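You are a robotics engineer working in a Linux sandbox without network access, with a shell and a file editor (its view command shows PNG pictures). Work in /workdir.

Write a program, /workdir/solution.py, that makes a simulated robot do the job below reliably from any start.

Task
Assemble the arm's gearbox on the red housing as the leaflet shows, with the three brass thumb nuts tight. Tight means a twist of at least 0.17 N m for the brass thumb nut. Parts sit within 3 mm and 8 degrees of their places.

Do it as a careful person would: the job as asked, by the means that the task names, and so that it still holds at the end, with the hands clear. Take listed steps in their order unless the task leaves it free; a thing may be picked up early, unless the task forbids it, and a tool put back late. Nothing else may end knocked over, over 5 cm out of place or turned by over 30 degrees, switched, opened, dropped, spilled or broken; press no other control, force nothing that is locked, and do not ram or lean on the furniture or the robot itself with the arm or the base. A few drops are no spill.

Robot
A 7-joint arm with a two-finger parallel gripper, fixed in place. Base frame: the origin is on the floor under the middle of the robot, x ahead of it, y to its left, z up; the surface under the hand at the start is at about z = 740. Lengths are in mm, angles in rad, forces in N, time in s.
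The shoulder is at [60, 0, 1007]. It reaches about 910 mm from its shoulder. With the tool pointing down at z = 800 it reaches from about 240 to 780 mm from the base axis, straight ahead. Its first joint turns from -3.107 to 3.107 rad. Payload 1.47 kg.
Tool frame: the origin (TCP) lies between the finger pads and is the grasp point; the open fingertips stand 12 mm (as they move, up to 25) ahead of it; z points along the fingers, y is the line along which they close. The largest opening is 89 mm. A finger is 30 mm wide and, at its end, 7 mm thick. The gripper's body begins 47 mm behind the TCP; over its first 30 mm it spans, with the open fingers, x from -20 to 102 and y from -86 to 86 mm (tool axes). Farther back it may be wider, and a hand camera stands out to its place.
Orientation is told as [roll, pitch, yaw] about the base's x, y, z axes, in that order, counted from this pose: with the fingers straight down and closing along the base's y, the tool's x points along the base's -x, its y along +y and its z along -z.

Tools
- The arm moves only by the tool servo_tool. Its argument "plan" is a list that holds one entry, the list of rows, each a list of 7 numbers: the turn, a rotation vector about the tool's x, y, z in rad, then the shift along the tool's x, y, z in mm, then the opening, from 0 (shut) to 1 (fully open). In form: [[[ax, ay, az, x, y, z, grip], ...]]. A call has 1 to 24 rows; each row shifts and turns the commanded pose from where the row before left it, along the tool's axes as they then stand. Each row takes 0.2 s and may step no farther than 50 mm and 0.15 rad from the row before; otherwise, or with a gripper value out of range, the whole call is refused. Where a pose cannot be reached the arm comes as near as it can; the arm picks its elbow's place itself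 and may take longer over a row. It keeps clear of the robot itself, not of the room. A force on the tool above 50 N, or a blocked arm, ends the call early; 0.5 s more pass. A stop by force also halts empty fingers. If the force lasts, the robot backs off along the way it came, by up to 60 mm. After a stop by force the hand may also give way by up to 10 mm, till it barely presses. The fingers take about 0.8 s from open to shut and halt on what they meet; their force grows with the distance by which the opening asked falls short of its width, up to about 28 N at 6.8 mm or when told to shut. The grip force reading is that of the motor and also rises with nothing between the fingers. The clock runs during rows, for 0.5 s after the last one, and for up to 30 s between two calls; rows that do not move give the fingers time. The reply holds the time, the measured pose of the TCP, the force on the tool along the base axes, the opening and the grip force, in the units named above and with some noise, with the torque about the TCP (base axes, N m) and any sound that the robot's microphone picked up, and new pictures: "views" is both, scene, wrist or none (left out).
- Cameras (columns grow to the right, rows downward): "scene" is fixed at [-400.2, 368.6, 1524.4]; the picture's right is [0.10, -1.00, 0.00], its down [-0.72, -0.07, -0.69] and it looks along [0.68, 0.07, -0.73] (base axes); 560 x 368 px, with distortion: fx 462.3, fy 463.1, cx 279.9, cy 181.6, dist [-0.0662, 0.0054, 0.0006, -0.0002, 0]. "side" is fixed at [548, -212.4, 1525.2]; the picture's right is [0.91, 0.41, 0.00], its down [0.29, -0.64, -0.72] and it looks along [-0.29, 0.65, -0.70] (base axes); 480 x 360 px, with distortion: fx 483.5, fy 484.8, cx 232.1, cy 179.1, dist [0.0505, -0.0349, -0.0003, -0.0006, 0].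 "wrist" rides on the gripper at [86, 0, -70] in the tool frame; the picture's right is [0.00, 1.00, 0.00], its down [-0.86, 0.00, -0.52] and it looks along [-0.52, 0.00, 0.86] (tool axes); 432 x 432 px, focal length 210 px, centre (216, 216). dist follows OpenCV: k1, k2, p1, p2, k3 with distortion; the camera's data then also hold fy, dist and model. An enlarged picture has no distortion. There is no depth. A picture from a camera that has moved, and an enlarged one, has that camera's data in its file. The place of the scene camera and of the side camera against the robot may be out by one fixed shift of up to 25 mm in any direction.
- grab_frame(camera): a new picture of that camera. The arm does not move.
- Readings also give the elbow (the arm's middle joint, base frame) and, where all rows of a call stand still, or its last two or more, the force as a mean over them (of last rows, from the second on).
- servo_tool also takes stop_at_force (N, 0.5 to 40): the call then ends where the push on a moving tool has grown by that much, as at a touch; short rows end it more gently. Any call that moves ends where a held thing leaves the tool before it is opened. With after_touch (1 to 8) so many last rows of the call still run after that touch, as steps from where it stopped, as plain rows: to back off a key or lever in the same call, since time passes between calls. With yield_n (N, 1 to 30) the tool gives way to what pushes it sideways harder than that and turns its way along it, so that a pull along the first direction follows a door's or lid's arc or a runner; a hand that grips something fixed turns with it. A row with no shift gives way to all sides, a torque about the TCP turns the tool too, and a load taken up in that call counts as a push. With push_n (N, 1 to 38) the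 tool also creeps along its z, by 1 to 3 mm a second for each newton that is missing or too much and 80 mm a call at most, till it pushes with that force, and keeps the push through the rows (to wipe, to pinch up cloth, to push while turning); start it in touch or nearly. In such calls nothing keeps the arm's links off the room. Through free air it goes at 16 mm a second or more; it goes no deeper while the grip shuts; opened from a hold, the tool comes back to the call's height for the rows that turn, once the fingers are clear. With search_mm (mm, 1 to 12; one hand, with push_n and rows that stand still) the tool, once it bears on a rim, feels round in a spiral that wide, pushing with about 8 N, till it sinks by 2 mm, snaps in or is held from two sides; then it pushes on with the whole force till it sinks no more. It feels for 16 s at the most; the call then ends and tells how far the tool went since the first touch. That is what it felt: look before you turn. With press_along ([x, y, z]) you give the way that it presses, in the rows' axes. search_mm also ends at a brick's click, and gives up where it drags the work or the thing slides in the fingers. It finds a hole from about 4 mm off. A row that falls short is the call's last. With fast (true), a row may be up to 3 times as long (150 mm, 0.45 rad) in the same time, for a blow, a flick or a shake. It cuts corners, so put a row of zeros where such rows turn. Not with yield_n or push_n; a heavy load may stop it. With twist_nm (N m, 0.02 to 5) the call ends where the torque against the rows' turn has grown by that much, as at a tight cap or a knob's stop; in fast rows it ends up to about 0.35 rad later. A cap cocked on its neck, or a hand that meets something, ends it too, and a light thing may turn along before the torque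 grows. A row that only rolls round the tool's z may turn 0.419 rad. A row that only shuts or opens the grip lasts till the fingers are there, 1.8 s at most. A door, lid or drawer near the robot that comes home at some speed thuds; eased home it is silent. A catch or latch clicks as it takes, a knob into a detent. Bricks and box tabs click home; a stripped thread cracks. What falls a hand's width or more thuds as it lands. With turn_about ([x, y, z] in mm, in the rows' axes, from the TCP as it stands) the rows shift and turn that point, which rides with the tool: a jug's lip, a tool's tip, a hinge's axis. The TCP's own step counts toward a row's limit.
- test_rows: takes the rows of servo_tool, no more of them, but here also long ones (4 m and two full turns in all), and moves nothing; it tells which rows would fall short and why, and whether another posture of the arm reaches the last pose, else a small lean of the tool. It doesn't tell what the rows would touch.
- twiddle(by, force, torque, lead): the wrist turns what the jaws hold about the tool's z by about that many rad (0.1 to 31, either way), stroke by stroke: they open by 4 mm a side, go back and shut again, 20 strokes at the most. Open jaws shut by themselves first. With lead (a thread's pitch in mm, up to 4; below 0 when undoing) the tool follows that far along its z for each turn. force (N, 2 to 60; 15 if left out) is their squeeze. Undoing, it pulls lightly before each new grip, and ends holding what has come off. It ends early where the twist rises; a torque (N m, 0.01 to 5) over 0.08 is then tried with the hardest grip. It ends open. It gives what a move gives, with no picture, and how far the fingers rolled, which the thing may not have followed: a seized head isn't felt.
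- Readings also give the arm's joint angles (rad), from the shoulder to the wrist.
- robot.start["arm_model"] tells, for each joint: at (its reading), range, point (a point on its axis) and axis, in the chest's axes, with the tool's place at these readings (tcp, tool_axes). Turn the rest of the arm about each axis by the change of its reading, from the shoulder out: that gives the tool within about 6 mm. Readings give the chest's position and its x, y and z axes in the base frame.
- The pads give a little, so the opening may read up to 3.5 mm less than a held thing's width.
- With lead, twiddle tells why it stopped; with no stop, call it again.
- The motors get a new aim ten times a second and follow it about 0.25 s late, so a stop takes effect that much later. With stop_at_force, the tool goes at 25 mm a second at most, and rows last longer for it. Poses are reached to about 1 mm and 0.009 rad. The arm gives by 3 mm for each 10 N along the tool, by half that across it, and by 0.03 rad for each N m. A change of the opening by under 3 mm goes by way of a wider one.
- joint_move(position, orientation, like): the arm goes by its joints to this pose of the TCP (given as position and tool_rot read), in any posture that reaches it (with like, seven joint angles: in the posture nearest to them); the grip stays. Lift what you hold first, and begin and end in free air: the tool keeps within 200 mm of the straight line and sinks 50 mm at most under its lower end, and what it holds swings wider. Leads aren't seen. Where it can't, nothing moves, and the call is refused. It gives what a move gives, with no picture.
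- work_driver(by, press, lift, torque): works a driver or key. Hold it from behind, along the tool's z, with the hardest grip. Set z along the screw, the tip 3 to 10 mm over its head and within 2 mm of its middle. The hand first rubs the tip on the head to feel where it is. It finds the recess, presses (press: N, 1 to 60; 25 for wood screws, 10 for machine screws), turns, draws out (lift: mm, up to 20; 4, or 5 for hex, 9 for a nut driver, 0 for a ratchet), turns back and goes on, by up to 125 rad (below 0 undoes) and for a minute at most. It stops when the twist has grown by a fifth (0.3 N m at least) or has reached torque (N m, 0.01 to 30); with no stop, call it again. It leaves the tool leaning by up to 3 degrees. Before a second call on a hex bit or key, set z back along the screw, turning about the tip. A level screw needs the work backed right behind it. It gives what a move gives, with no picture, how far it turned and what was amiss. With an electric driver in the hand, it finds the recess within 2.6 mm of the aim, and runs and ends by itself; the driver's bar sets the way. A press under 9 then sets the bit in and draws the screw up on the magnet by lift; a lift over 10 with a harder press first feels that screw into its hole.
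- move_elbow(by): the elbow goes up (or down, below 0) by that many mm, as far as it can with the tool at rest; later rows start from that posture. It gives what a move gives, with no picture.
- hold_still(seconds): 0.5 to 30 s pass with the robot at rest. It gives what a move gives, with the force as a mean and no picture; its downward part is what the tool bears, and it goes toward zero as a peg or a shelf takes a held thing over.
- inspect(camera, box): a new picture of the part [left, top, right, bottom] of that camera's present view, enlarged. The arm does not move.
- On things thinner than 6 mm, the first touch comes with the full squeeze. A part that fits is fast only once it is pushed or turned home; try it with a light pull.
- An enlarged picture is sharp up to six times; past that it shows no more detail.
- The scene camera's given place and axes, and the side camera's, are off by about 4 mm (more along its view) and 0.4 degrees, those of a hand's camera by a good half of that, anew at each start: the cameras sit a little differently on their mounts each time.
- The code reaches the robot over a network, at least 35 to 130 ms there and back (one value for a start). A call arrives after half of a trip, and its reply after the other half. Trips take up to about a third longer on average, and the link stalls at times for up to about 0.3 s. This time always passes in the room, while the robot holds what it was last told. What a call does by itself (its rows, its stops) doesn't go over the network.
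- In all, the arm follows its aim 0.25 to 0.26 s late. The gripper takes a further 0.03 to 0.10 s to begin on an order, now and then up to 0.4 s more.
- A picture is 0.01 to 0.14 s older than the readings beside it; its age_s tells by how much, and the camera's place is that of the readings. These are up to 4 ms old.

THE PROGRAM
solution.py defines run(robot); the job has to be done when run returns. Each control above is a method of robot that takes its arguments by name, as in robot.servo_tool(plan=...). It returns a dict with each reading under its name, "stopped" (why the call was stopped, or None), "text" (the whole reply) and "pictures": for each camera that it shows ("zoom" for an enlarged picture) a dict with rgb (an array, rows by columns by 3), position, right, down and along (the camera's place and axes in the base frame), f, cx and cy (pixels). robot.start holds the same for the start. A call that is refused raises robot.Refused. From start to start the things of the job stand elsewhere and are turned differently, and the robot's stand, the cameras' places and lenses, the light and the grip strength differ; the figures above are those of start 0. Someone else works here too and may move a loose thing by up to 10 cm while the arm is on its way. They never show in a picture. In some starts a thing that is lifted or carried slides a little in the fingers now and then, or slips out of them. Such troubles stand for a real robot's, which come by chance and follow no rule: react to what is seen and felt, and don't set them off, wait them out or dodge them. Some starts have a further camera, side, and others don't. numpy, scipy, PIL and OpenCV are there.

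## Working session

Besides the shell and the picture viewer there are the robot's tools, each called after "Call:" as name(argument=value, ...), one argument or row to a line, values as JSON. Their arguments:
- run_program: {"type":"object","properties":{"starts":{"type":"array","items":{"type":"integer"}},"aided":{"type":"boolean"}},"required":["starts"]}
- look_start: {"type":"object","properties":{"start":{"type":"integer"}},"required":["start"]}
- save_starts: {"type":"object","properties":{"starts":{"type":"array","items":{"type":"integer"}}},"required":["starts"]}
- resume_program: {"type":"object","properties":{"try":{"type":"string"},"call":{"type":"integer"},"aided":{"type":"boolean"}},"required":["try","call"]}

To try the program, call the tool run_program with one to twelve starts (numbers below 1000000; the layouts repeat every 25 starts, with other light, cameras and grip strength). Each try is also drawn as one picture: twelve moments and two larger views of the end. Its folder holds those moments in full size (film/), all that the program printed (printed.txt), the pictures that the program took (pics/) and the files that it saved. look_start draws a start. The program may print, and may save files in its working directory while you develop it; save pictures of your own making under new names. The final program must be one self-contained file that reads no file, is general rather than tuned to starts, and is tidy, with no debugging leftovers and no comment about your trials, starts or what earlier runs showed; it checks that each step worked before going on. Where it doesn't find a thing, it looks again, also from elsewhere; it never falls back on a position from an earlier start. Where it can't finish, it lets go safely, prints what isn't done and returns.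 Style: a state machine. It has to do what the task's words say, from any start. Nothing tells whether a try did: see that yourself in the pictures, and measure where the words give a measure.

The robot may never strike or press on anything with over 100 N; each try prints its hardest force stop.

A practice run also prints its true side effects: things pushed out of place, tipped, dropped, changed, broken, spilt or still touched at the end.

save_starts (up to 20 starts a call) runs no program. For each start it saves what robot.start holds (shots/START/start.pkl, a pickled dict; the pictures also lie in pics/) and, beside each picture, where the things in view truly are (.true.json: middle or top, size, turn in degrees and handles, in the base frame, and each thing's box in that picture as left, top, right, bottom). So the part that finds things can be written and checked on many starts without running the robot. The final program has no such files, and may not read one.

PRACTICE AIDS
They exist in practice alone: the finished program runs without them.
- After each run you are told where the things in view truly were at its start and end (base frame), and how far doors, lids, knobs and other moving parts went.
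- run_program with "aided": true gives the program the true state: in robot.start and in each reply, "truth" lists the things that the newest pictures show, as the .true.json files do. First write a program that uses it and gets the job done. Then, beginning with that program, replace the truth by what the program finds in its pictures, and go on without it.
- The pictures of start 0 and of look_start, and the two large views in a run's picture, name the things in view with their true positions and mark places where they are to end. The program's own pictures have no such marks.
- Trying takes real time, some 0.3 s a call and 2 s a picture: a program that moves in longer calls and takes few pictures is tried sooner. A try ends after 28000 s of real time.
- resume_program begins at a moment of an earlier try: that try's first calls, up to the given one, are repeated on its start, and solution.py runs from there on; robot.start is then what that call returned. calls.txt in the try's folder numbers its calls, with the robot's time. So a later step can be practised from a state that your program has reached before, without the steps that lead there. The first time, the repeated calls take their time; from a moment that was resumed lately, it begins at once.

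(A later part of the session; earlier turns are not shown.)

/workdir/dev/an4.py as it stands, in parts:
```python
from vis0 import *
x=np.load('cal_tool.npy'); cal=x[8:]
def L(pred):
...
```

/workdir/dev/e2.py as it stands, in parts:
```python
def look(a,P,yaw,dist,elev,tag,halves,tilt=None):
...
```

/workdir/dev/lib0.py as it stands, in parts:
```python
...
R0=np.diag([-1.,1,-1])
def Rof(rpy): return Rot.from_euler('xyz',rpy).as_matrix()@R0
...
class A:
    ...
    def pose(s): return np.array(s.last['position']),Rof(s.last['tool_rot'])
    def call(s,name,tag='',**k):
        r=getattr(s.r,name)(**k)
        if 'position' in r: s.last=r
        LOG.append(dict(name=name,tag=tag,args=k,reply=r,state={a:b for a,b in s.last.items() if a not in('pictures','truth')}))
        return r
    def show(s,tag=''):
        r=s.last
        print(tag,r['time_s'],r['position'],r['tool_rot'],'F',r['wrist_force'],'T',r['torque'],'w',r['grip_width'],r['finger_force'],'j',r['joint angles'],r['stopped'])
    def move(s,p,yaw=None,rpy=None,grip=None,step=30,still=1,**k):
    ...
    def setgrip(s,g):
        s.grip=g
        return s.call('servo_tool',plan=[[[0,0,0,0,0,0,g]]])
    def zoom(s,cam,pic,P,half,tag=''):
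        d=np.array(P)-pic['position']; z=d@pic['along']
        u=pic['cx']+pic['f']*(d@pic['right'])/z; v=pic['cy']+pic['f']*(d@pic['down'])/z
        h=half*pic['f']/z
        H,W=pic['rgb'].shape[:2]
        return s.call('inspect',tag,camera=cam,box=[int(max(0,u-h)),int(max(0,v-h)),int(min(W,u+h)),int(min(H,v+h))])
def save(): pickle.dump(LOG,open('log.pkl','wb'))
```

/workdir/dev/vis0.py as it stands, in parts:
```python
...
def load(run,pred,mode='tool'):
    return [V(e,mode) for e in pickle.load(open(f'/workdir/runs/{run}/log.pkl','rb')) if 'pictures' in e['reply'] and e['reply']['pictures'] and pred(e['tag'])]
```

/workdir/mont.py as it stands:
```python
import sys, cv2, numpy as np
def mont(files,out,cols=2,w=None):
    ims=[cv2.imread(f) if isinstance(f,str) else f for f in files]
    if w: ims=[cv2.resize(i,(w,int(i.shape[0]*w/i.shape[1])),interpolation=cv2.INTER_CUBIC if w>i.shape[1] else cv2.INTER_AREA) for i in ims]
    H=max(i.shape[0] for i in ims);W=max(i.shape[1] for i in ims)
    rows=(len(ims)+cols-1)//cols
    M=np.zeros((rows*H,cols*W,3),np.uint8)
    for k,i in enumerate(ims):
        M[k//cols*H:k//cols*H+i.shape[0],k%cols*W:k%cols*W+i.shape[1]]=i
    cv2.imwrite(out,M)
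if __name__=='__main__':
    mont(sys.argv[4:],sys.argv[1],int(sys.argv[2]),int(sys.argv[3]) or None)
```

View /tmp/a.png

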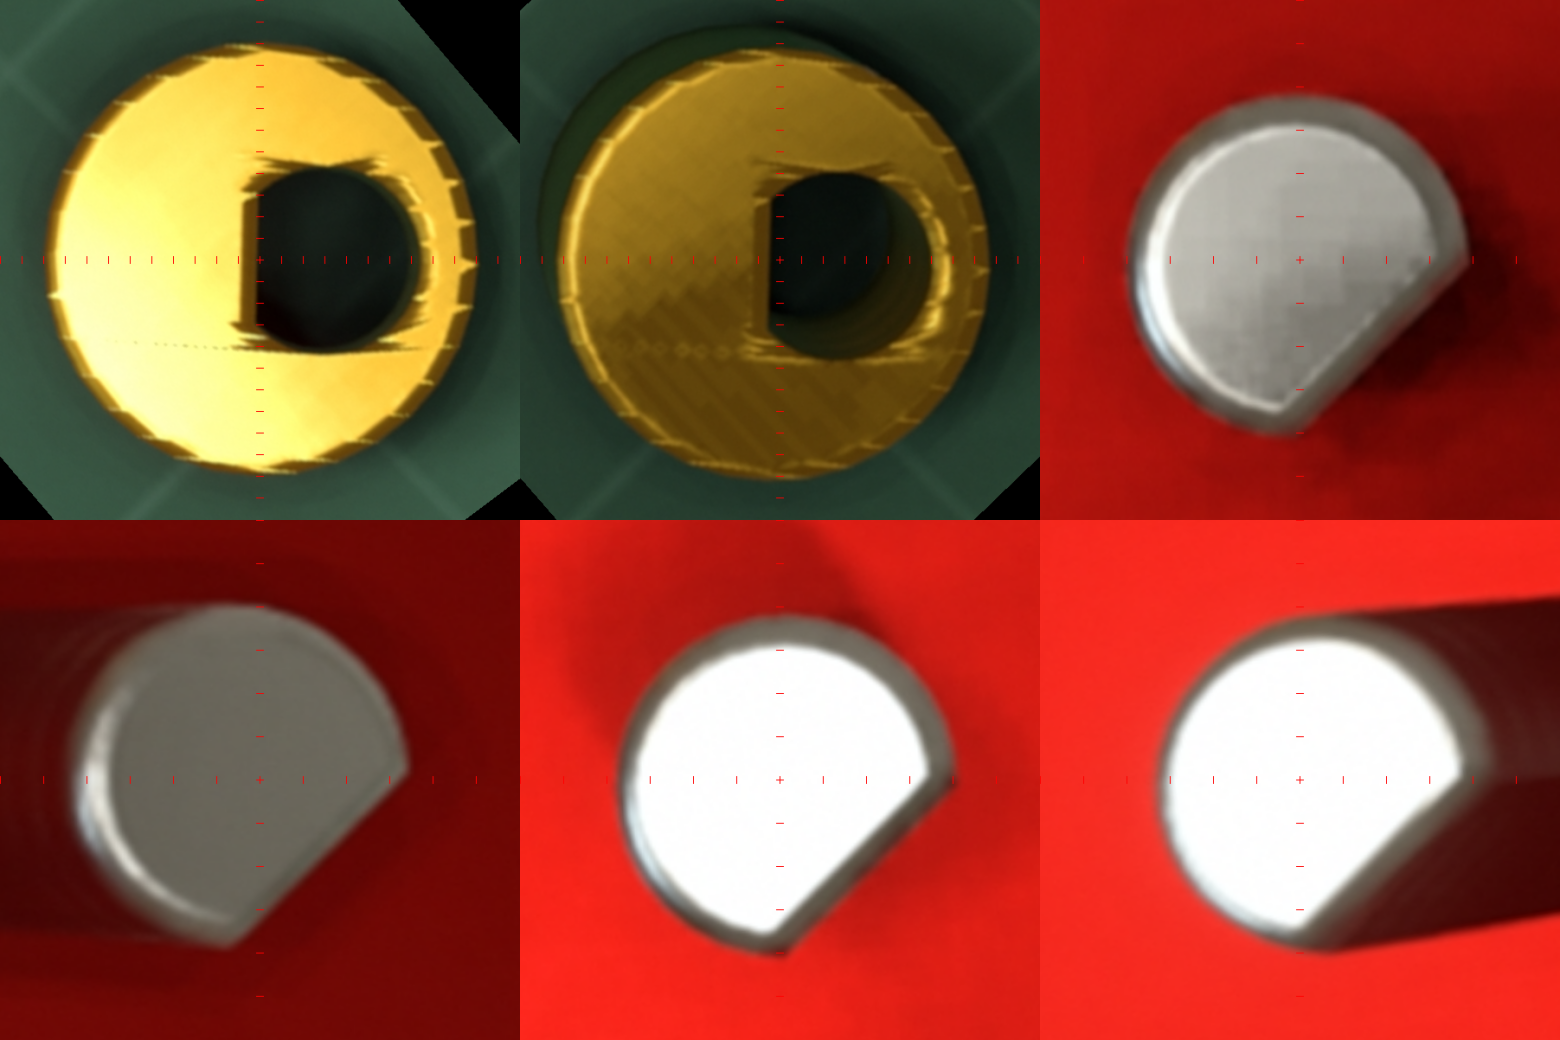

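View /tmp/b.png

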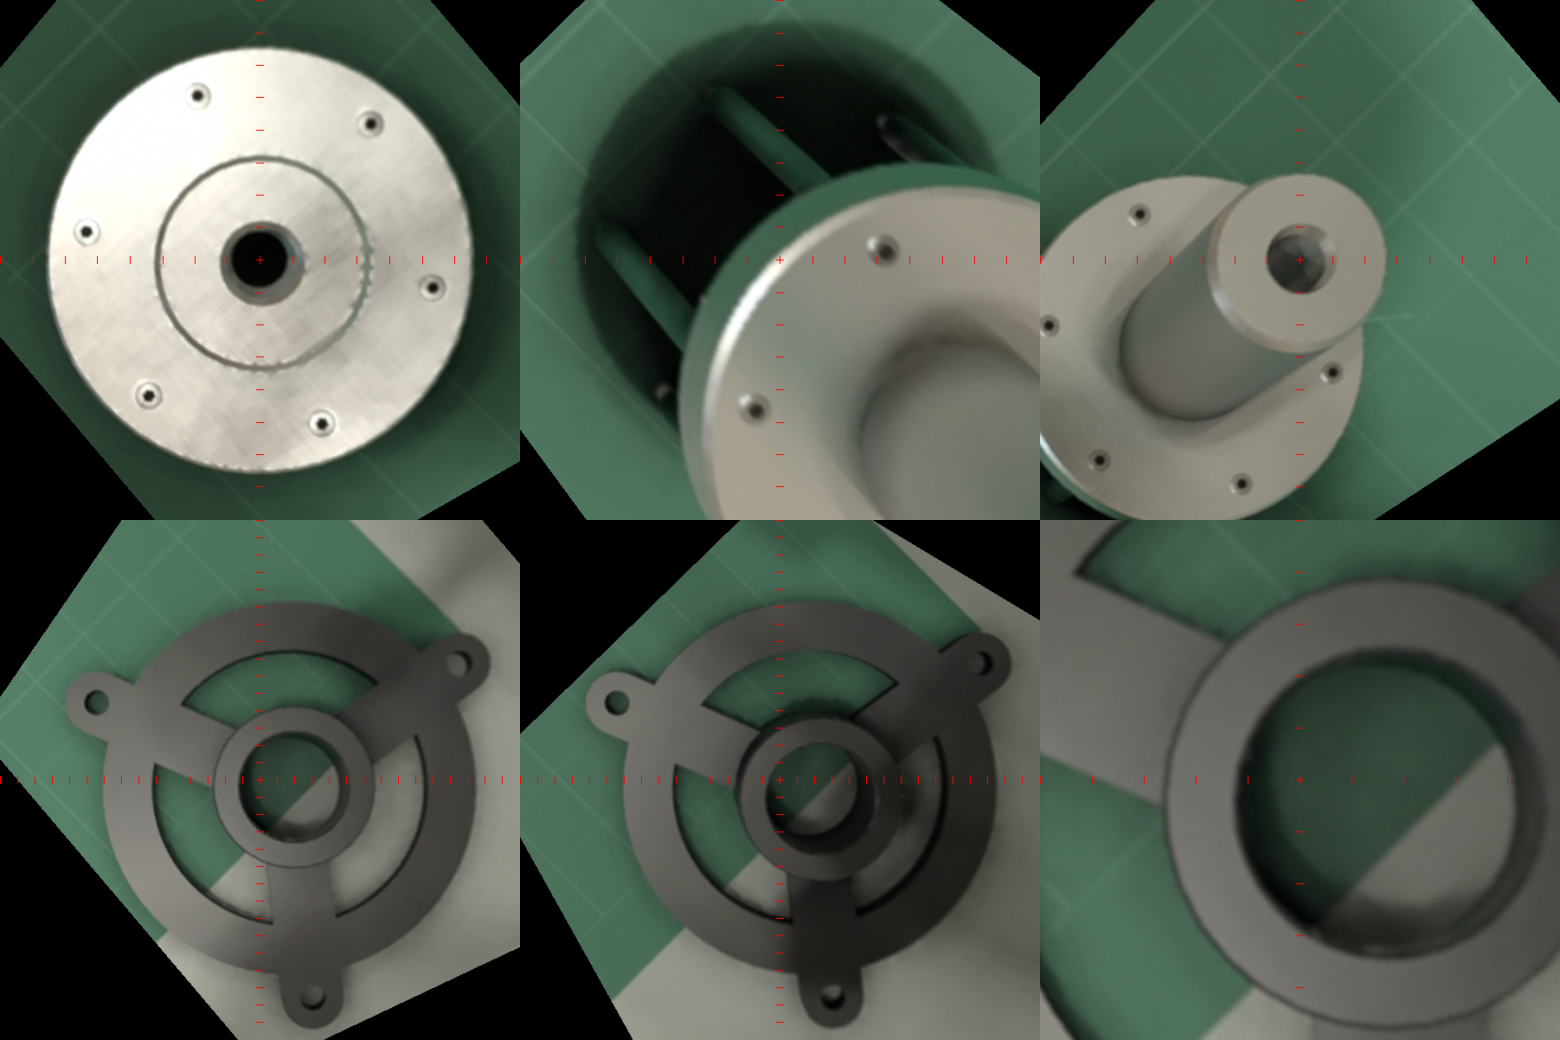

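```bash
cd /workdir/dev
cat > an5.py <<'E'
from vis0 import *
import json
ims=[]
for i in range(12):
    s=pickle.load(open(f'../shots/{i}/start.pkl','rb'))
    T={}
    for c in ('scene','side','wrist'):
        try:
            for t in json.load(open(f'../shots/{i}/pics/000_{c}.true.json'))['things']: T[(t['name'],tuple(t.get('centre',[])))]=t
        except FileNotFoundError: pass
    def top(p,z):
        X,Y=np.meshgrid(np.arange(-200,1000,2.5),np.arange(1000,-500,-2.5)); P=np.stack([X,Y,X*0+z],-1)-p['position']
        x=P@p['right']/(P@p['along']);y=P@p['down']/(P@p['along']); k=p.get('dist',[0]*5); r2=x*x+y*y; g=1+k[0]*r2+k[1]*r2*r2
        g=np.where(r2<1.2,g,1e3)
        return cv2.remap(p['rgb'],(p['cx']+p['f']*x*g).astype('f4'),(p['cy']+p['f']*y*g).astype('f4'),1),X,Y
    im,X,Y=top(s['pictures']['scene'],798); f=im.astype(float)
    red=((f[...,0]>2.5*f[...,1])&(f[...,0]>50)&(f[...,1]<1.5*f[...,2]+10)).astype('u1'); sc=cv2.blur(red.astype('f4'),(40,40)); k=np.unravel_index(sc.argmax(),sc.shape)
    m=(np.hypot(X-X[k],Y-Y[k])<90)&(red>0); H=np.array([X[m].mean(),Y[m].mean()])
    print(i,'H',H.round(),'r',np.hypot(*H).round(),'az',np.degrees(np.arctan2(H[1],H[0])).round(),[t for t in T.values() if t['name']=='leaflet'])
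    D=sorted([(round(np.linalg.norm(np.array(t['centre'][:2])-H)),t['name'].split()[-1]) for t in T.values() if t['foot_top_z'][0]==740 and 'mailer' not in t['name'] and t['name']!='leaflet'])
    P=np.array([t['centre'][:2] for t in T.values() if t['name'].split()[-1] in('cam','bearing','disc','roller','flange','cover','nut')])
    dd=np.linalg.norm(P[:,None]-P,axis=2)+np.eye(len(P))*999
    print('   ',D[:4],D[-1],'mind',dd.min().round(),'reach',np.hypot(P[:,0]-60,P[:,1]).min().round(),np.hypot(P[:,0]-60,P[:,1]).max().round(),len(P))
    im,X,Y=top(s['pictures']['scene'],740); im=im[...,::-1].copy()
    px=lambda p:(int((p[0]+200)/2.5),int((1000-p[1])/2.5))
    for p in P: cv2.circle(im,px(p),4,(255,0,255),1)
    cv2.circle(im,px(H),28,(0,255,255),1); cv2.circle(im,px((60,0)),8,(0,0,255),-1); cv2.circle(im,px(s['position']),5,(255,0,0),-1)
    ims.append(im)
mont(ims,'/tmp/a.png',4,420)
E
python3 an5.py
```

```text
0 H [246. 480.] r 539.0 az 63.0 []
    [(101, 'nut'), (103, 'disc'), (129, 'nut'), (140, 'roller')] (358, 'cover') mind 66.0 reach 341.0 824.0 15
1 H [565.  10.] r 566.0 az 1.0 []
    [(72, 'nut'), (72, 'roller'), (93, 'cam'), (103, 'roller')] (276, 'flange') mind 43.0 reach 344.0 656.0 15
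2 H [288. 509.] r 585.0 az 60.0 []Traceback (most recent call last):
  File "/workdir/dev/an5.py", line 20, in <module>
    D=sorted([(round(np.linalg.norm(np.array(t['centre'][:2])-H)),t['name'].split()[-1]) for t in T.values() if t['foot_top_z'][0]==740 and 'mailer' not in t['name'] and t['name']!='leaflet'])
                                                                                                                ~^^^^^^^^^^^^^^
KeyError: 'foot_top_z'
```

View /tmp/a.png

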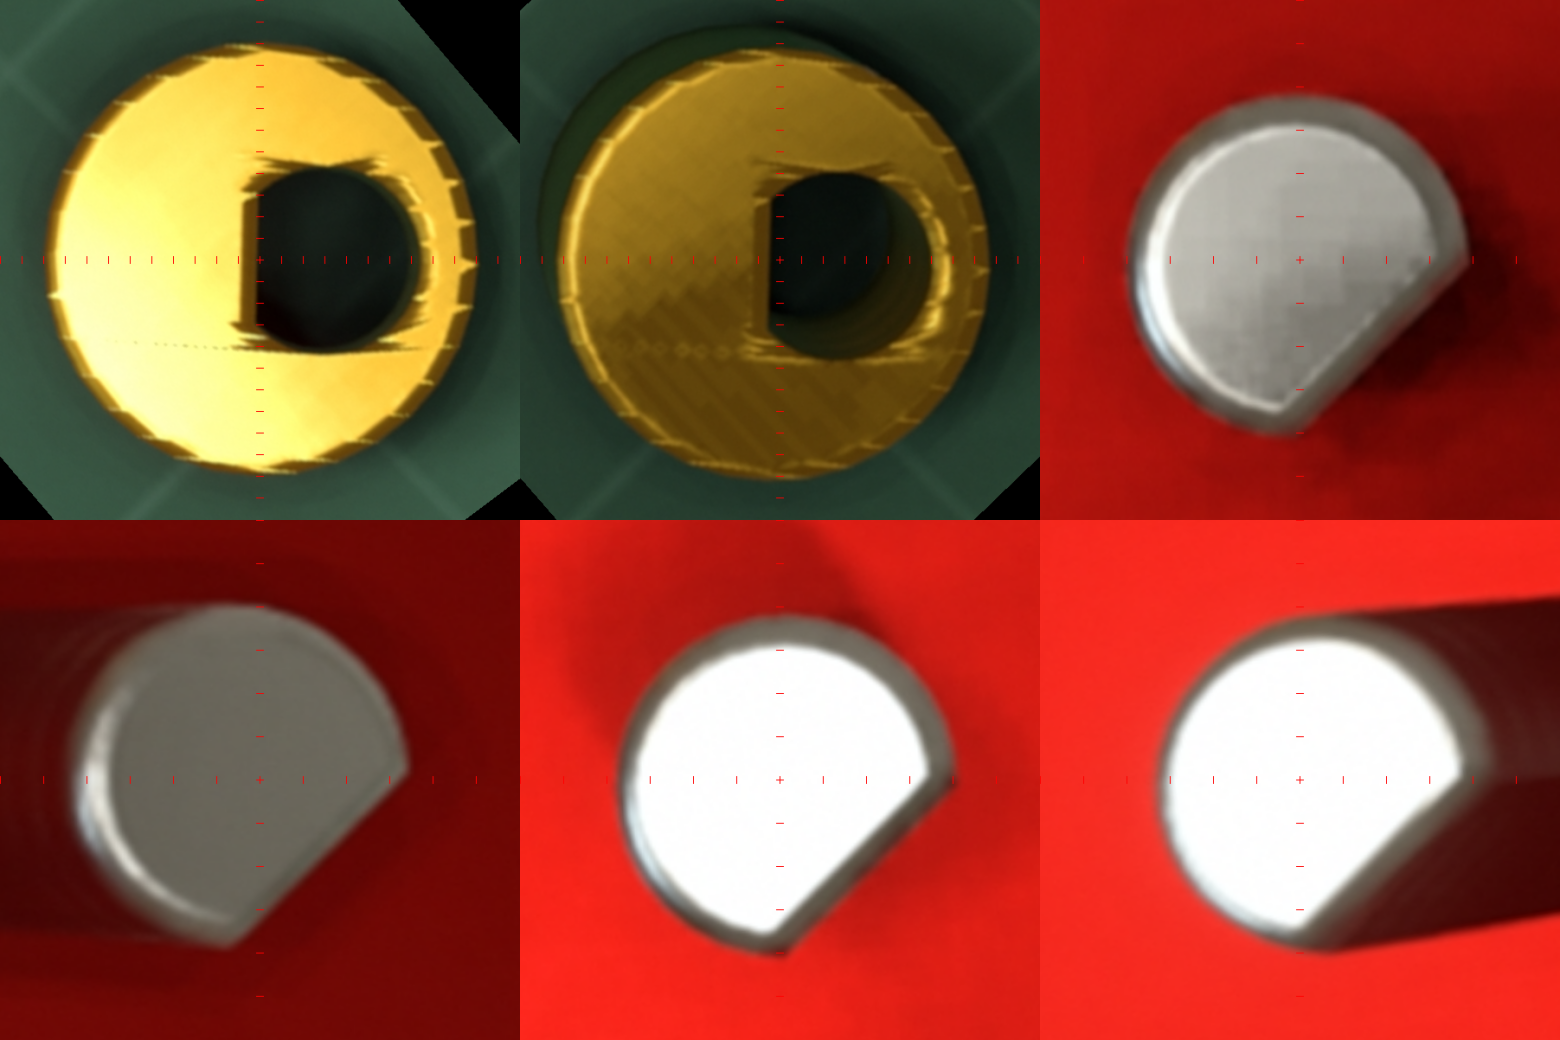

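```bash
cd /workdir/dev; sed -i "s/t\['foot_top_z'\]\[0\]==740/t.get('foot_top_z',[0])[0]==740/; s/top(s\['pictures'\]\['scene'\],798)/top(s['pictures']['wrist'],798)/; s/H=np.array(\[X\[m\].mean(),Y\[m\].mean()\])/H=np.array(cv2.minEnclosingCircle(np.stack([X[m],Y[m]],1).astype('f4'))[0])/; s/<90)&/<80)\&/; s/r2<1.2/r2<2.2/" an5.py; sed -i "s/T\[(t\['name'\],tuple(t.get('centre',\[\])))\]=t/T.update({(t['name'],tuple(t['centre'])):t} if 'centre' in t else {})/" an5.py; python3 an5.py
```

```text
0 H [262. 475.] r 542.0 az 61.0 []
    [(100, 'nut'), (107, 'disc'), (141, 'nut'), (146, 'cam')] (342, 'cover') mind 66.0 reach 341.0 824.0 15
1 H [566.  -8.] r 566.0 az -1.0 []
    [(70, 'nut'), (84, 'roller'), (109, 'cam'), (113, 'roller')] (283, 'nut') mind 43.0 reach 344.0 656.0 15
2 H [301. 514.] r 596.0 az 60.0 []
    [(95, 'nut'), (104, 'roller'), (151, 'disc'), (151, 'nut')] (353, 'roller') mind 47.0 reach 366.0 779.0 15
3 H [335. 475.] r 582.0 az 55.0 []
    [(100, 'roller'), (143, 'roller'), (147, 'roller'), (167, 'roller')] (354, 'flange') mind 63.0 reach 369.0 794.0 15
4 H [268. 475.] r 546.0 az 61.0 []
    [(91, 'nut'), (93, 'nut'), (93, 'roller'), (100, 'bearing')] (288, 'flange') mind 43.0 reach 326.0 776.0 15
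5 H [436. 509.] r 671.0 az 49.0 []
    [(86, 'roller'), (132, 'roller'), (136, 'roller'), (142, 'cam')] (316, 'nut') mind 63.0 reach 490.0 836.0 15
6 H [474. 199.] r 514.0 az 23.0 [{'name': 'leaflet', 'centre': [761.0, 251.0, 873.0], 'size': [420.0, 193.0, 265.0], 'yaw': -90.0, 'tilt': 0, 'foot_top_z': [740.0, 1005.0], 'box': [125, 238, 345, 380]}]
    [(90, 'roller'), (93, 'roller'), (107, 'roller'), (135, 'disc')] (356, 'nut') mind 42.0 reach 270.0 696.0 15
7 H [335. 475.] r 581.0 az 55.0 []
    [(83, 'roller'), (100, 'disc'), (109, 'nut'), (116, 'bearing')] (287, 'roller') mind 55.0 reach 337.0 765.0 15
8 H [469. 102.] r 480.0 az 12.0 []
    [(88, 'roller'), (118, 'cam'), (120, 'nut'), (131, 'roller')] (348, 'flange') mind 43.0 reach 262.0 661.0 15
9 H [399. 474.] r 619.0 az 50.0 []
    [(90, 'roller'), (105, 'cam'), (123, 'nut'), (133, 'roller')] (326, 'nut') mind 56.0 reach 432.0 828.0 15
10 H [476. 150.] r 499.0 az 18.0 []
    [(109, 'bearing'), (114, 'disc'), (135, 'roller'), (164, 'roller')] (334, 'roller') mind 50.0 reach 287.0 639.0 15
11 H [423.  46.] r 425.0 az 6.0 []
    [(77, 'nut'), (98, 'roller'), (98, 'roller'), (134, 'bearing')] (343, 'flange') mind 44.0 reach 261.0 571.0 15
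```

View /tmp/a.png

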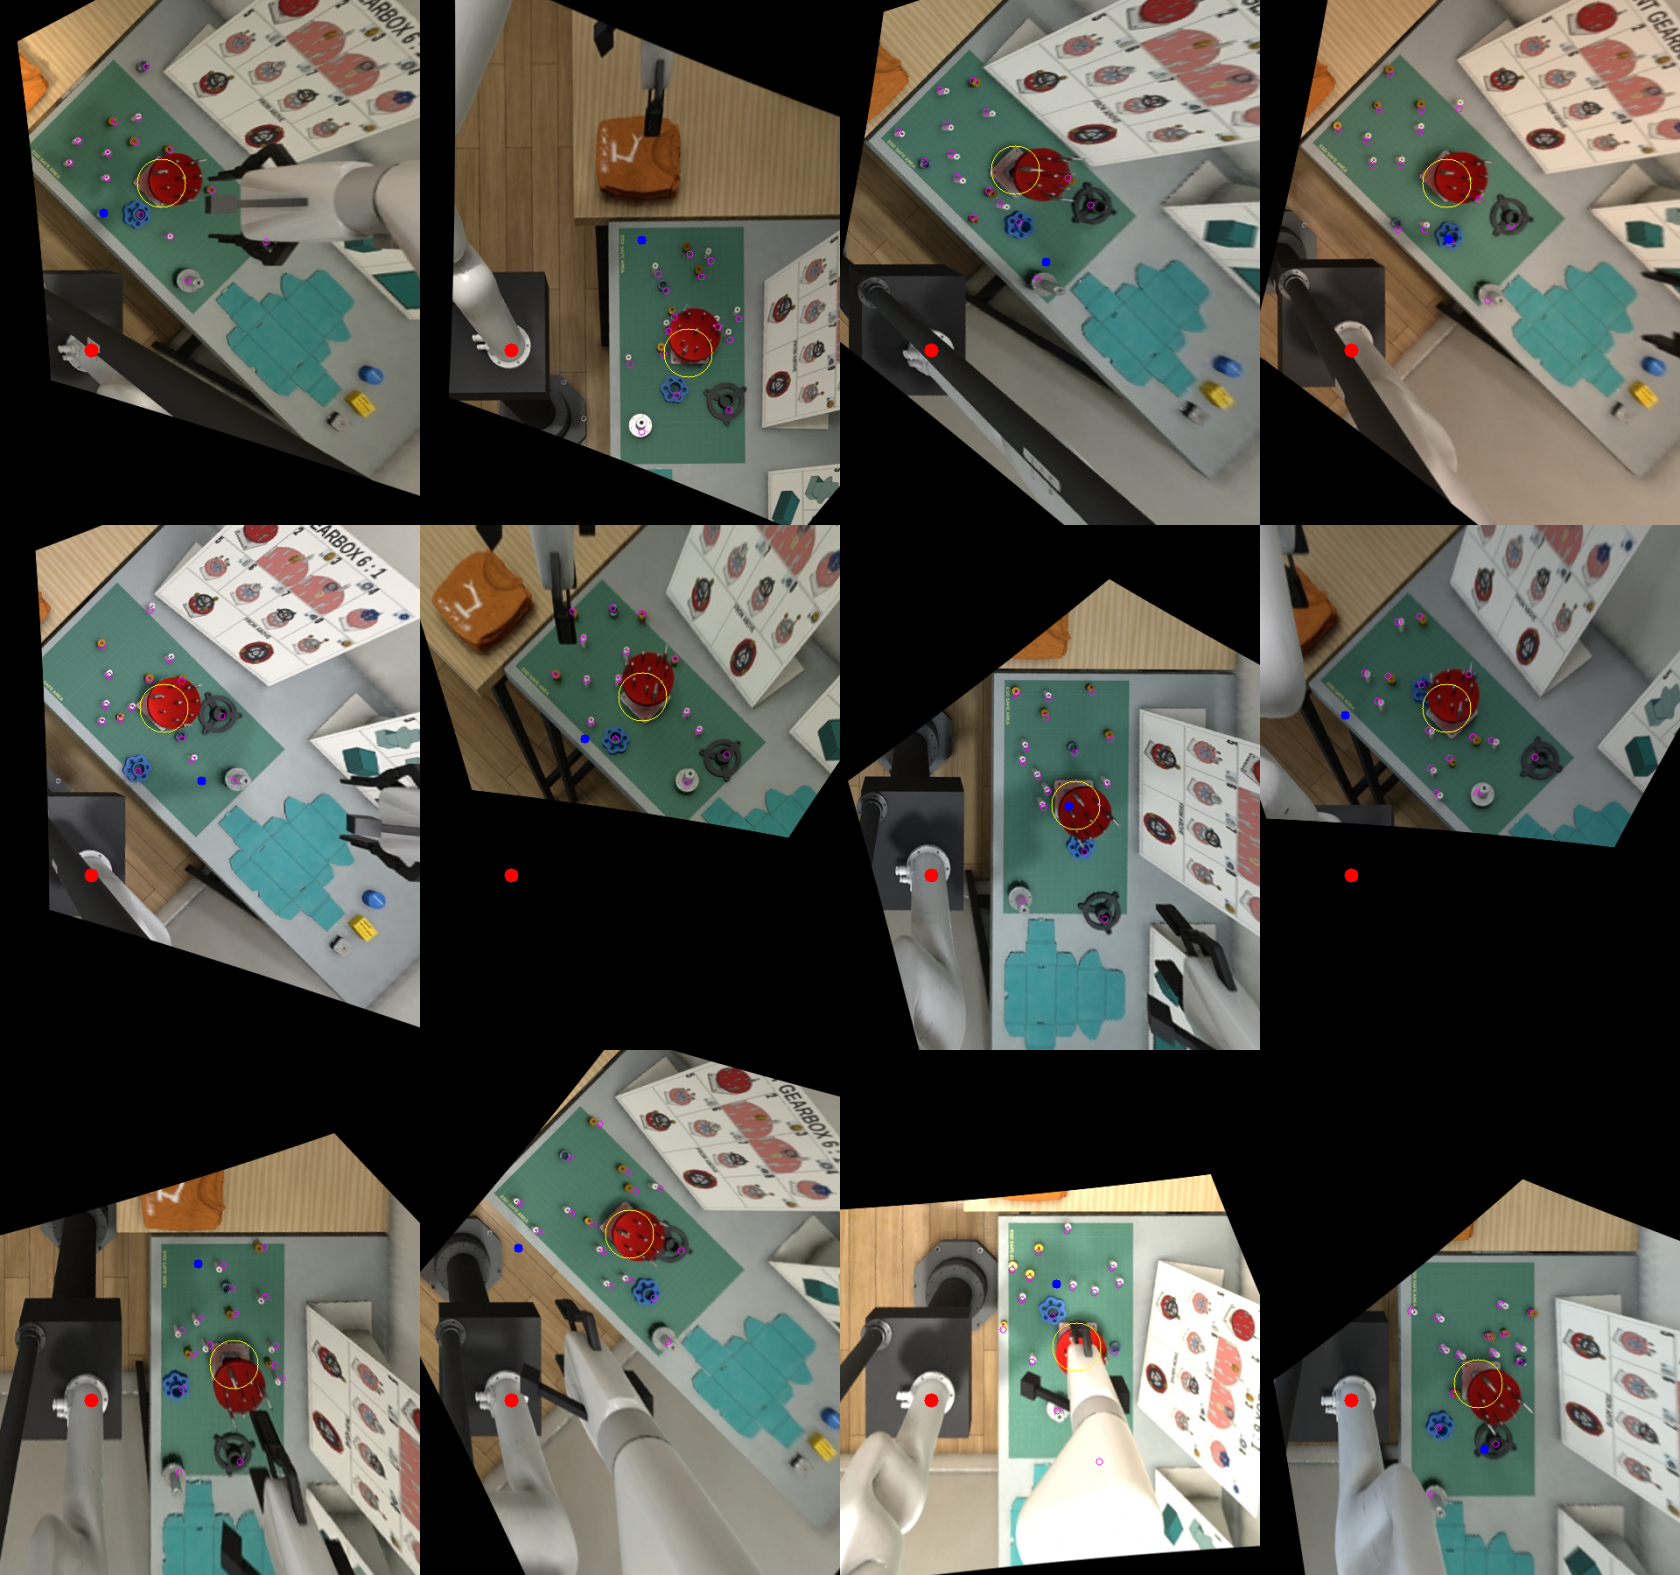

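```bash
cd /workdir/dev; sed -n '1,11p' e2.py > e3.py; cat >> e3.py <<'E'
def run(robot):
    a=A(robot); H=np.array([267.2,479.4,810])
    try:
        a.move([200,480,1000],0.0)
        for nm,P,h in [('bear',[218,809,752],22),('nut',[128,652,754],18),('roll',[26,596,755],18)]:
            a.move([P[0]-30,P[1]-60,930],0.3)
            for yaw,dist,el,tilt in [(0.3,150,0,0),(0.3,170,0.7,0),(0.3,200,1.15,-0.5)]:
                if nm=='bear' and el==0: el=.3
                look(a,P,yaw,dist,el,nm,[h],tilt)
        a.move([100,500,930],0.0)
        a.move([267,479.5,930],0.0); a.setgrip(0)
        for nm,xy,z in [('shaft',[267.2,479.4],860),('plate',[267,479.5-22],860),('stud',[267.2-61*np.cos(0.26),479.4+61*np.sin(0.26)],880)]:
            a.move([*xy,900],0.0);a.move([*xy,z],0.0)
            a.move([*xy,800],0.0,step=4,stop_at_force=3); a.show('touch '+nm)
            a.move([*xy,900],0.0)
        for ax in (4,5):
          for i in range(12):
            row=[0,0,0,0,0,0,0]; row[ax-1]=0.25 if i<8 else -0.25
            a.call('servo_tool',plan=[[row]]); a.show('fine')
        a.move([150,450,950],-0.5)
        r=a.call('move_elbow',by=100); a.show('elbow'); print(r['text'])
        # face the scene camera
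        C=robot.start['pictures']['scene']['position']; P=np.array([100,430,1000.])
        d=P-C; yaw=np.arctan2(d[1],d[0]); el=np.arctan2(-d[2],np.hypot(d[0],d[1]))
        a.move(P,rpy=[0,el,yaw]); a.show('face')
        for g in (1,.55,.3,0):
            a.setgrip(g); a.show('g')
            pic=a.call('grab_frame','G',camera='scene')['pictures']['scene']
            a.zoom('scene',pic,a.pose()[0]-50*a.pose()[1][:,2],95,'Gz')
        a.setgrip(.3)
        R=a.pose()[1]@Rot.from_euler('z',np.pi/2).as_matrix()
        a.move(P,rpy=Rot.from_matrix(R@R0).as_euler('xyz')); a.show('side')
        a.zoom('scene',pic,a.pose()[0]-50*a.pose()[1][:,2],95,'Gz')
        a.zoom('scene',pic,a.pose()[0]-120*a.pose()[1][:,2],160,'Gz')
    finally: save()
E
cat lib0.py e3.py > ../solution.py
```

```text
(no output)
```

Call:
run_program(
  starts=[0],
)

```text
start 0: the program ran to its end; ended at 76 s after 89 calls; force stops 0; side effects: none; picture: runs/005_start0/film.png
truly, at the start (base frame, mm): brass cam middle [407.0, 456.0, 746.0], turned 179.0 degrees; ball bearing middle [218.0, 809.0, 746.0], turned -153.0 degrees; lobed disc middle [201.0, 387.0, 749.0], turned -58.0 degrees; roller middle [285.0, 325.0, 750.0], turned 87.0 degrees; roller middle [110.0, 562.0, 750.0], turned -140.0 degrees; roller middle [2.0, 534.0, 750.0], turned 69.0 degrees; roller middle [107.0, 491.0, 750.0], turned 129.0 degrees; roller middle [96.0, 388.0, 750.0], turned 36.0 degrees; roller middle [196.0, 662.0, 750.0], turned -154.0 degrees; roller middle [26.0, 596.0, 750.0], turned -93.0 degrees; output flange middle [337.0, 199.0, 764.0], turned -99.0 degrees; spoked cover middle [561.0, 309.0, 748.0], turned 66.0 degrees; brass thumb nut middle [287.0, 572.0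, 747.0], turned 126.0 degrees; brass thumb nut middle [128.0, 652.0, 747.0], turned -21.0 degrees; brass thumb nut middle [188.0, 595.0, 747.0], turned 5.0 degrees
truly, at the end (base frame, mm): brass cam middle [407.0, 456.0, 746.0], turned 179.0 degrees; ball bearing middle [218.0, 809.0, 746.0], turned -153.0 degrees; lobed disc middle [201.0, 387.0, 749.0], turned -58.0 degrees; roller middle [285.0, 325.0, 750.0], turned 87.0 degrees; roller middle [110.0, 562.0, 750.0], turned -140.0 degrees; roller middle [2.0, 534.0, 750.0], turned 69.0 degrees; roller middle [107.0, 491.0, 750.0], turned 129.0 degrees; roller middle [96.0, 388.0, 750.0], turned 36.0 degrees; roller middle [196.0, 662.0, 750.0], turned -154.0 degrees; roller middle [26.0, 596.0, 750.0], turned -93.0 degrees; output flange middle [337.0, 199.0, 764.0], turned -99.0 degrees; spoked cover middle [561.0, 309.0, 748.0], turned 66.0 degrees; brass thumb nut middle [287.0, 572.0, 747.0], turned 126.0 degrees; brass thumb nut middle [128.0, 652.0, 747.0], turned -21.0 degrees; brass thumb nut middle [188.0, 595.0, 747.0], turned 5.0 degrees
 899.3] [-0.008, 0.0, 0.0] F [0.0, -0.5, 0.3] T [-0.03, 0.0, 0.0] w 0.0 21.0 j [1.738, 0.264, -0.489, 1.946, 0.145, 0.976, -1.96] None
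fine 58.8 [206.8, 496.9, 899.3] [-0.008, 0.0, 0.0] F [-0.2, 0.2, 0.1] T [0.05, 0.02, 0.0] w 0.0 21.2 j [1.738, 0.264, -0.489, 1.946, 0.145, 0.976, -1.96] None
fine 59.5 [206.8, 496.9, 899.3] [-0.008, 0.0, 0.0] F [-0.5, 1.0, 0.0] T [-0.01, 0.02, -0.01] w 0.0 21.4 j [1.738, 0.264, -0.489, 1.946, 0.145, 0.976, -1.96] None
fine 60.2 [206.8, 496.9, 899.3] [-0.008, 0.0, 0.0] F [-0.3, 0.3, -1.2] T [0.0, 0.02, -0.05] w 0.0 21.2 j [1.738, 0.264, -0.489, 1.946, 0.145, 0.976, -1.96] None
fine 61.0 [206.8, 496.9, 899.3] [-0.008, 0.0, 0.0] F [0.3, 0.0, 0.0] T [0.0, 0.01, 0.03] w 0.0 21.1 j [1.738, 0.264, -0.489, 1.946, 0.145, 0.976, -1.96] None
fine 61.8 [206.8, 496.9, 899.3] [-0.008, 0.0, 0.0] F [0.4, 0.4, -0.2] T [0.0, 0.0, -0.01] w 0.0 21.4 j [1.738, 0.264, -0.489, 1.946, 0.145, 0.976, -1.96] None
elbow 64.2 [150.8, 448.4, 950.6] [0.002, -0.003, -0.497] F [0.5, -1.1, -0.1] T [-0.03, -0.01, 0.0] w 0.0 21.4 j [1.843, -0.026, -0.468, 2.117, -0.017, 1.047, -1.258] None
time_s: 64.2
position: [150.8, 448.4, 950.6]
tool_rot: [0.002, -0.003, -0.497]
wrist_force: [0.5, -1.1, -0.1]
torque: [-0.03, -0.01, 0.0]
grip_width: 0.0
finger_force: 21.4
joint angles: [1.843, -0.026, -0.468, 2.117, -0.017, 1.047, -1.258]
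elbow: [75.2, 43.7, 1300.8]
out of reach, approached as far as the arm can: row 1
chest position: [0.1, -0.1, 1007.1]
chest axes: [[1.0, 0.0, 0.0], [0.0, 1.0, 0.0], [0.0, 0.0, 1.0]]
face 66.5 [99.9, 433.1, 999.3] [0.005, 0.81, 0.126] F [-0.2, 1.0, 0.3] T [0.01, 0.01, 0.02] w 0.0 21.3 j [1.714, 0.185, -0.644, 1.874, 0.733, 1.674, -2.353] None
g 68.1 [99.8, 432.4, 999.4] [0.005, 0.81, 0.126] F [-0.1, -0.4, 0.1] T [-0.05, -0.01, 0.01] w 88.8 0.0 j [1.712, 0.183, -0.642, 1.876, 0.733, 1.674, -2.353] None
g 69.3 [99.8, 432.4, 999.4] [0.005, 0.81, 0.124] F [-0.5, 0.0, -0.5] T [-0.01, 0.01, -0.02] w 48.7 0.0 j [1.712, 0.183, -0.642, 1.876, 0.733, 1.674, -2.353] None
g 70.4 [99.8, 432.4, 999.4] [0.005, 0.81, 0.124] F [0.5, 0.2, 0.3] T [0.01, -0.03, -0.03] w 26.8 0.0 j [1.712, 0.183, -0.642, 1.876, 0.733, 1.674, -2.353] None
g 71.7 [99.8, 432.4, 999.4] [0.005, 0.81, 0.126] F [-0.6, -0.1, -0.1] T [0.03, 0.0, 0.03] w 0.0 22.7 j [1.712, 0.183, -0.642, 1.876, 0.733, 1.674, -2.353] None
side 76.1 [99.4, 428.4, 1000.2] [-0.808, 0.0, -1.45] F [-0.8, 0.2, 0.1] T [-0.01, -0.01, -0.02] w 26.8 0.1 j [1.806, 0.182, -0.744, 1.887, 0.737, 1.682, -0.787] None
```

```bash
cd /workdir/dev; grep -E '^(touch|fine)' ../runs/005_start0/printed.txt | sed -E 's/F \[.* j /j /' | cut -c1-130 | head -19; cat > an6.py <<'E'
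from vis0 import *
cal=np.load('cal_tool.npy')[8:]
Vs=load('005_start0',lambda t:t[:4] in('bear','nutz','roll') and 'z' in t)
mont([v.rgb[...,::-1] for v in Vs],'/tmp/a.png',3,330)
L=pickle.load(open('../runs/005_start0/log.pkl','rb'))
ims=[]
G=[e for e in L if e['tag']=='Gz']
for i,e in enumerate(G):
    p=e['reply']['pictures']['zoom']; st=e['state']; R=Rof(st['tool_rot']); t=np.array(st['position'])
    res=.4 if i<5 else .7
    a,b=np.meshgrid(np.arange(-250,250)*res,np.arange(-400 if i<5 else -420,100 if i<5 else 80)*res)
    P=t+a[...,None]*R[:,1 if i<4 else 0]+b[...,None]*R[:,2]-p['position']
    u=p['cx']+p['f']*(P@p['right'])/(P@p['along']);v=p['cy']+p['f']*(P@p['down'])/(P@p['along'])
    im=cv2.remap(p['rgb'],u.astype('f4'),v.astype('f4'),1)[...,::-1]; im=(255*(im/255.)**.55).astype('u1').copy()
    for k in range(-300,301,20):
        x=int(250+k/res); cv2.line(im,(x,0),(x,500),(0,0,255) if k==0 else (0,200,255),1); cv2.putText(im,str(k),(x+1,12),0,.35,(0,0,255))
        y=int((400 if i<5 else 420)+k/res); cv2.line(im,(0,y),(500,y),(0,0,255) if k==0 else (0,200,255),1);cv2.putText(im,str(k),(0,y-1),0,.35,(0,0,255))
    ims.append(im)
mont(ims,'/tmp/b.png',3)
E
python3 an6.py
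```

```text
touch shaft 30.8 [266.9, 480.3, 845.9] [0.0, 0.0, -0.002] j [1.655, 0.37, -0.527, 1.988, 0.248, 0.845, -2.149] stopped in row 5: t
touch plate 36.9 [266.4, 459.3, 822.4] [-0.003, 0.002, -0.002] j [1.641, 0.356, -0.513, 2.082, 0.25, 0.766, -2.169] stopped in row
touch stud 42.4 [208.8, 495.5, 862.2] [0.002, 0.0, 0.0] j [1.738, 0.314, -0.49, 2.0, 0.194, 0.869, -1.998] stopped in row 7: the f
fine 44.3 [206.7, 495.8, 899.3] [-0.008, 0.0, 0.0] j [1.74, 0.26, -0.492, 1.95, 0.145, 0.976, -1.96] None
fine 45.0 [206.8, 495.8, 899.2] [-0.008, 0.0, 0.0] j [1.74, 0.26, -0.492, 1.95, 0.145, 0.976, -1.962] None
fine 45.8 [206.8, 495.8, 899.3] [-0.008, 0.0, 0.0] j [1.74, 0.26, -0.492, 1.95, 0.145, 0.976, -1.962] None
fine 46.6 [206.8, 495.8, 899.2] [-0.008, 0.0, 0.0] j [1.74, 0.26, -0.492, 1.95, 0.145, 0.976, -1.962] None
fine 47.3 [206.8, 495.8, 899.3] [-0.008, 0.0, 0.0] j [1.74, 0.26, -0.492, 1.95, 0.145, 0.976, -1.962] None
fine 48.1 [206.8, 495.8, 899.3] [-0.008, 0.0, 0.0] j [1.74, 0.26, -0.492, 1.95, 0.145, 0.976, -1.962] None
fine 48.8 [206.8, 495.8, 899.3] [-0.008, 0.0, 0.0] j [1.74, 0.26, -0.492, 1.95, 0.145, 0.976, -1.962] None
fine 49.6 [205.8, 495.6, 899.2] [-0.008, 0.0, 0.0] j [1.742, 0.26, -0.49, 1.951, 0.143, 0.974, -1.958] None
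fine 50.3 [205.8, 495.6, 900.2] [-0.008, 0.0, 0.0] j [1.742, 0.258, -0.49, 1.95, 0.141, 0.977, -1.958] None
fine 51.2 [205.8, 495.7, 900.2] [-0.008, 0.0, 0.0] j [1.742, 0.258, -0.49, 1.95, 0.141, 0.977, -1.958] None
fine 52.0 [205.8, 495.7, 900.2] [-0.008, 0.0, 0.0] j [1.742, 0.258, -0.49, 1.95, 0.141, 0.977, -1.958] None
fine 52.7 [207.0, 495.5, 899.2] [-0.008, 0.0, 0.0] j [1.74, 0.26, -0.49, 1.95, 0.143, 0.976, -1.96] None
fine 53.5 [207.0, 495.5, 899.2] [-0.008, 0.0, 0.0] j [1.74, 0.26, -0.49, 1.95, 0.143, 0.976, -1.96] None
fine 54.2 [207.0, 495.5, 899.2] [-0.008, 0.0, 0.0] j [1.74, 0.26, -0.49, 1.95, 0.143, 0.976, -1.96] None
fine 55.0 [207.0, 495.5, 899.2] [-0.008, 0.0, 0.0] j [1.74, 0.26, -0.49, 1.95, 0.143, 0.976, -1.96] None
fine 55.8 [205.7, 495.7, 899.4] [-0.008, 0.0, 0.0] j [1.74, 0.258, -0.489, 1.951, 0.143, 0.974, -1.958] None
```

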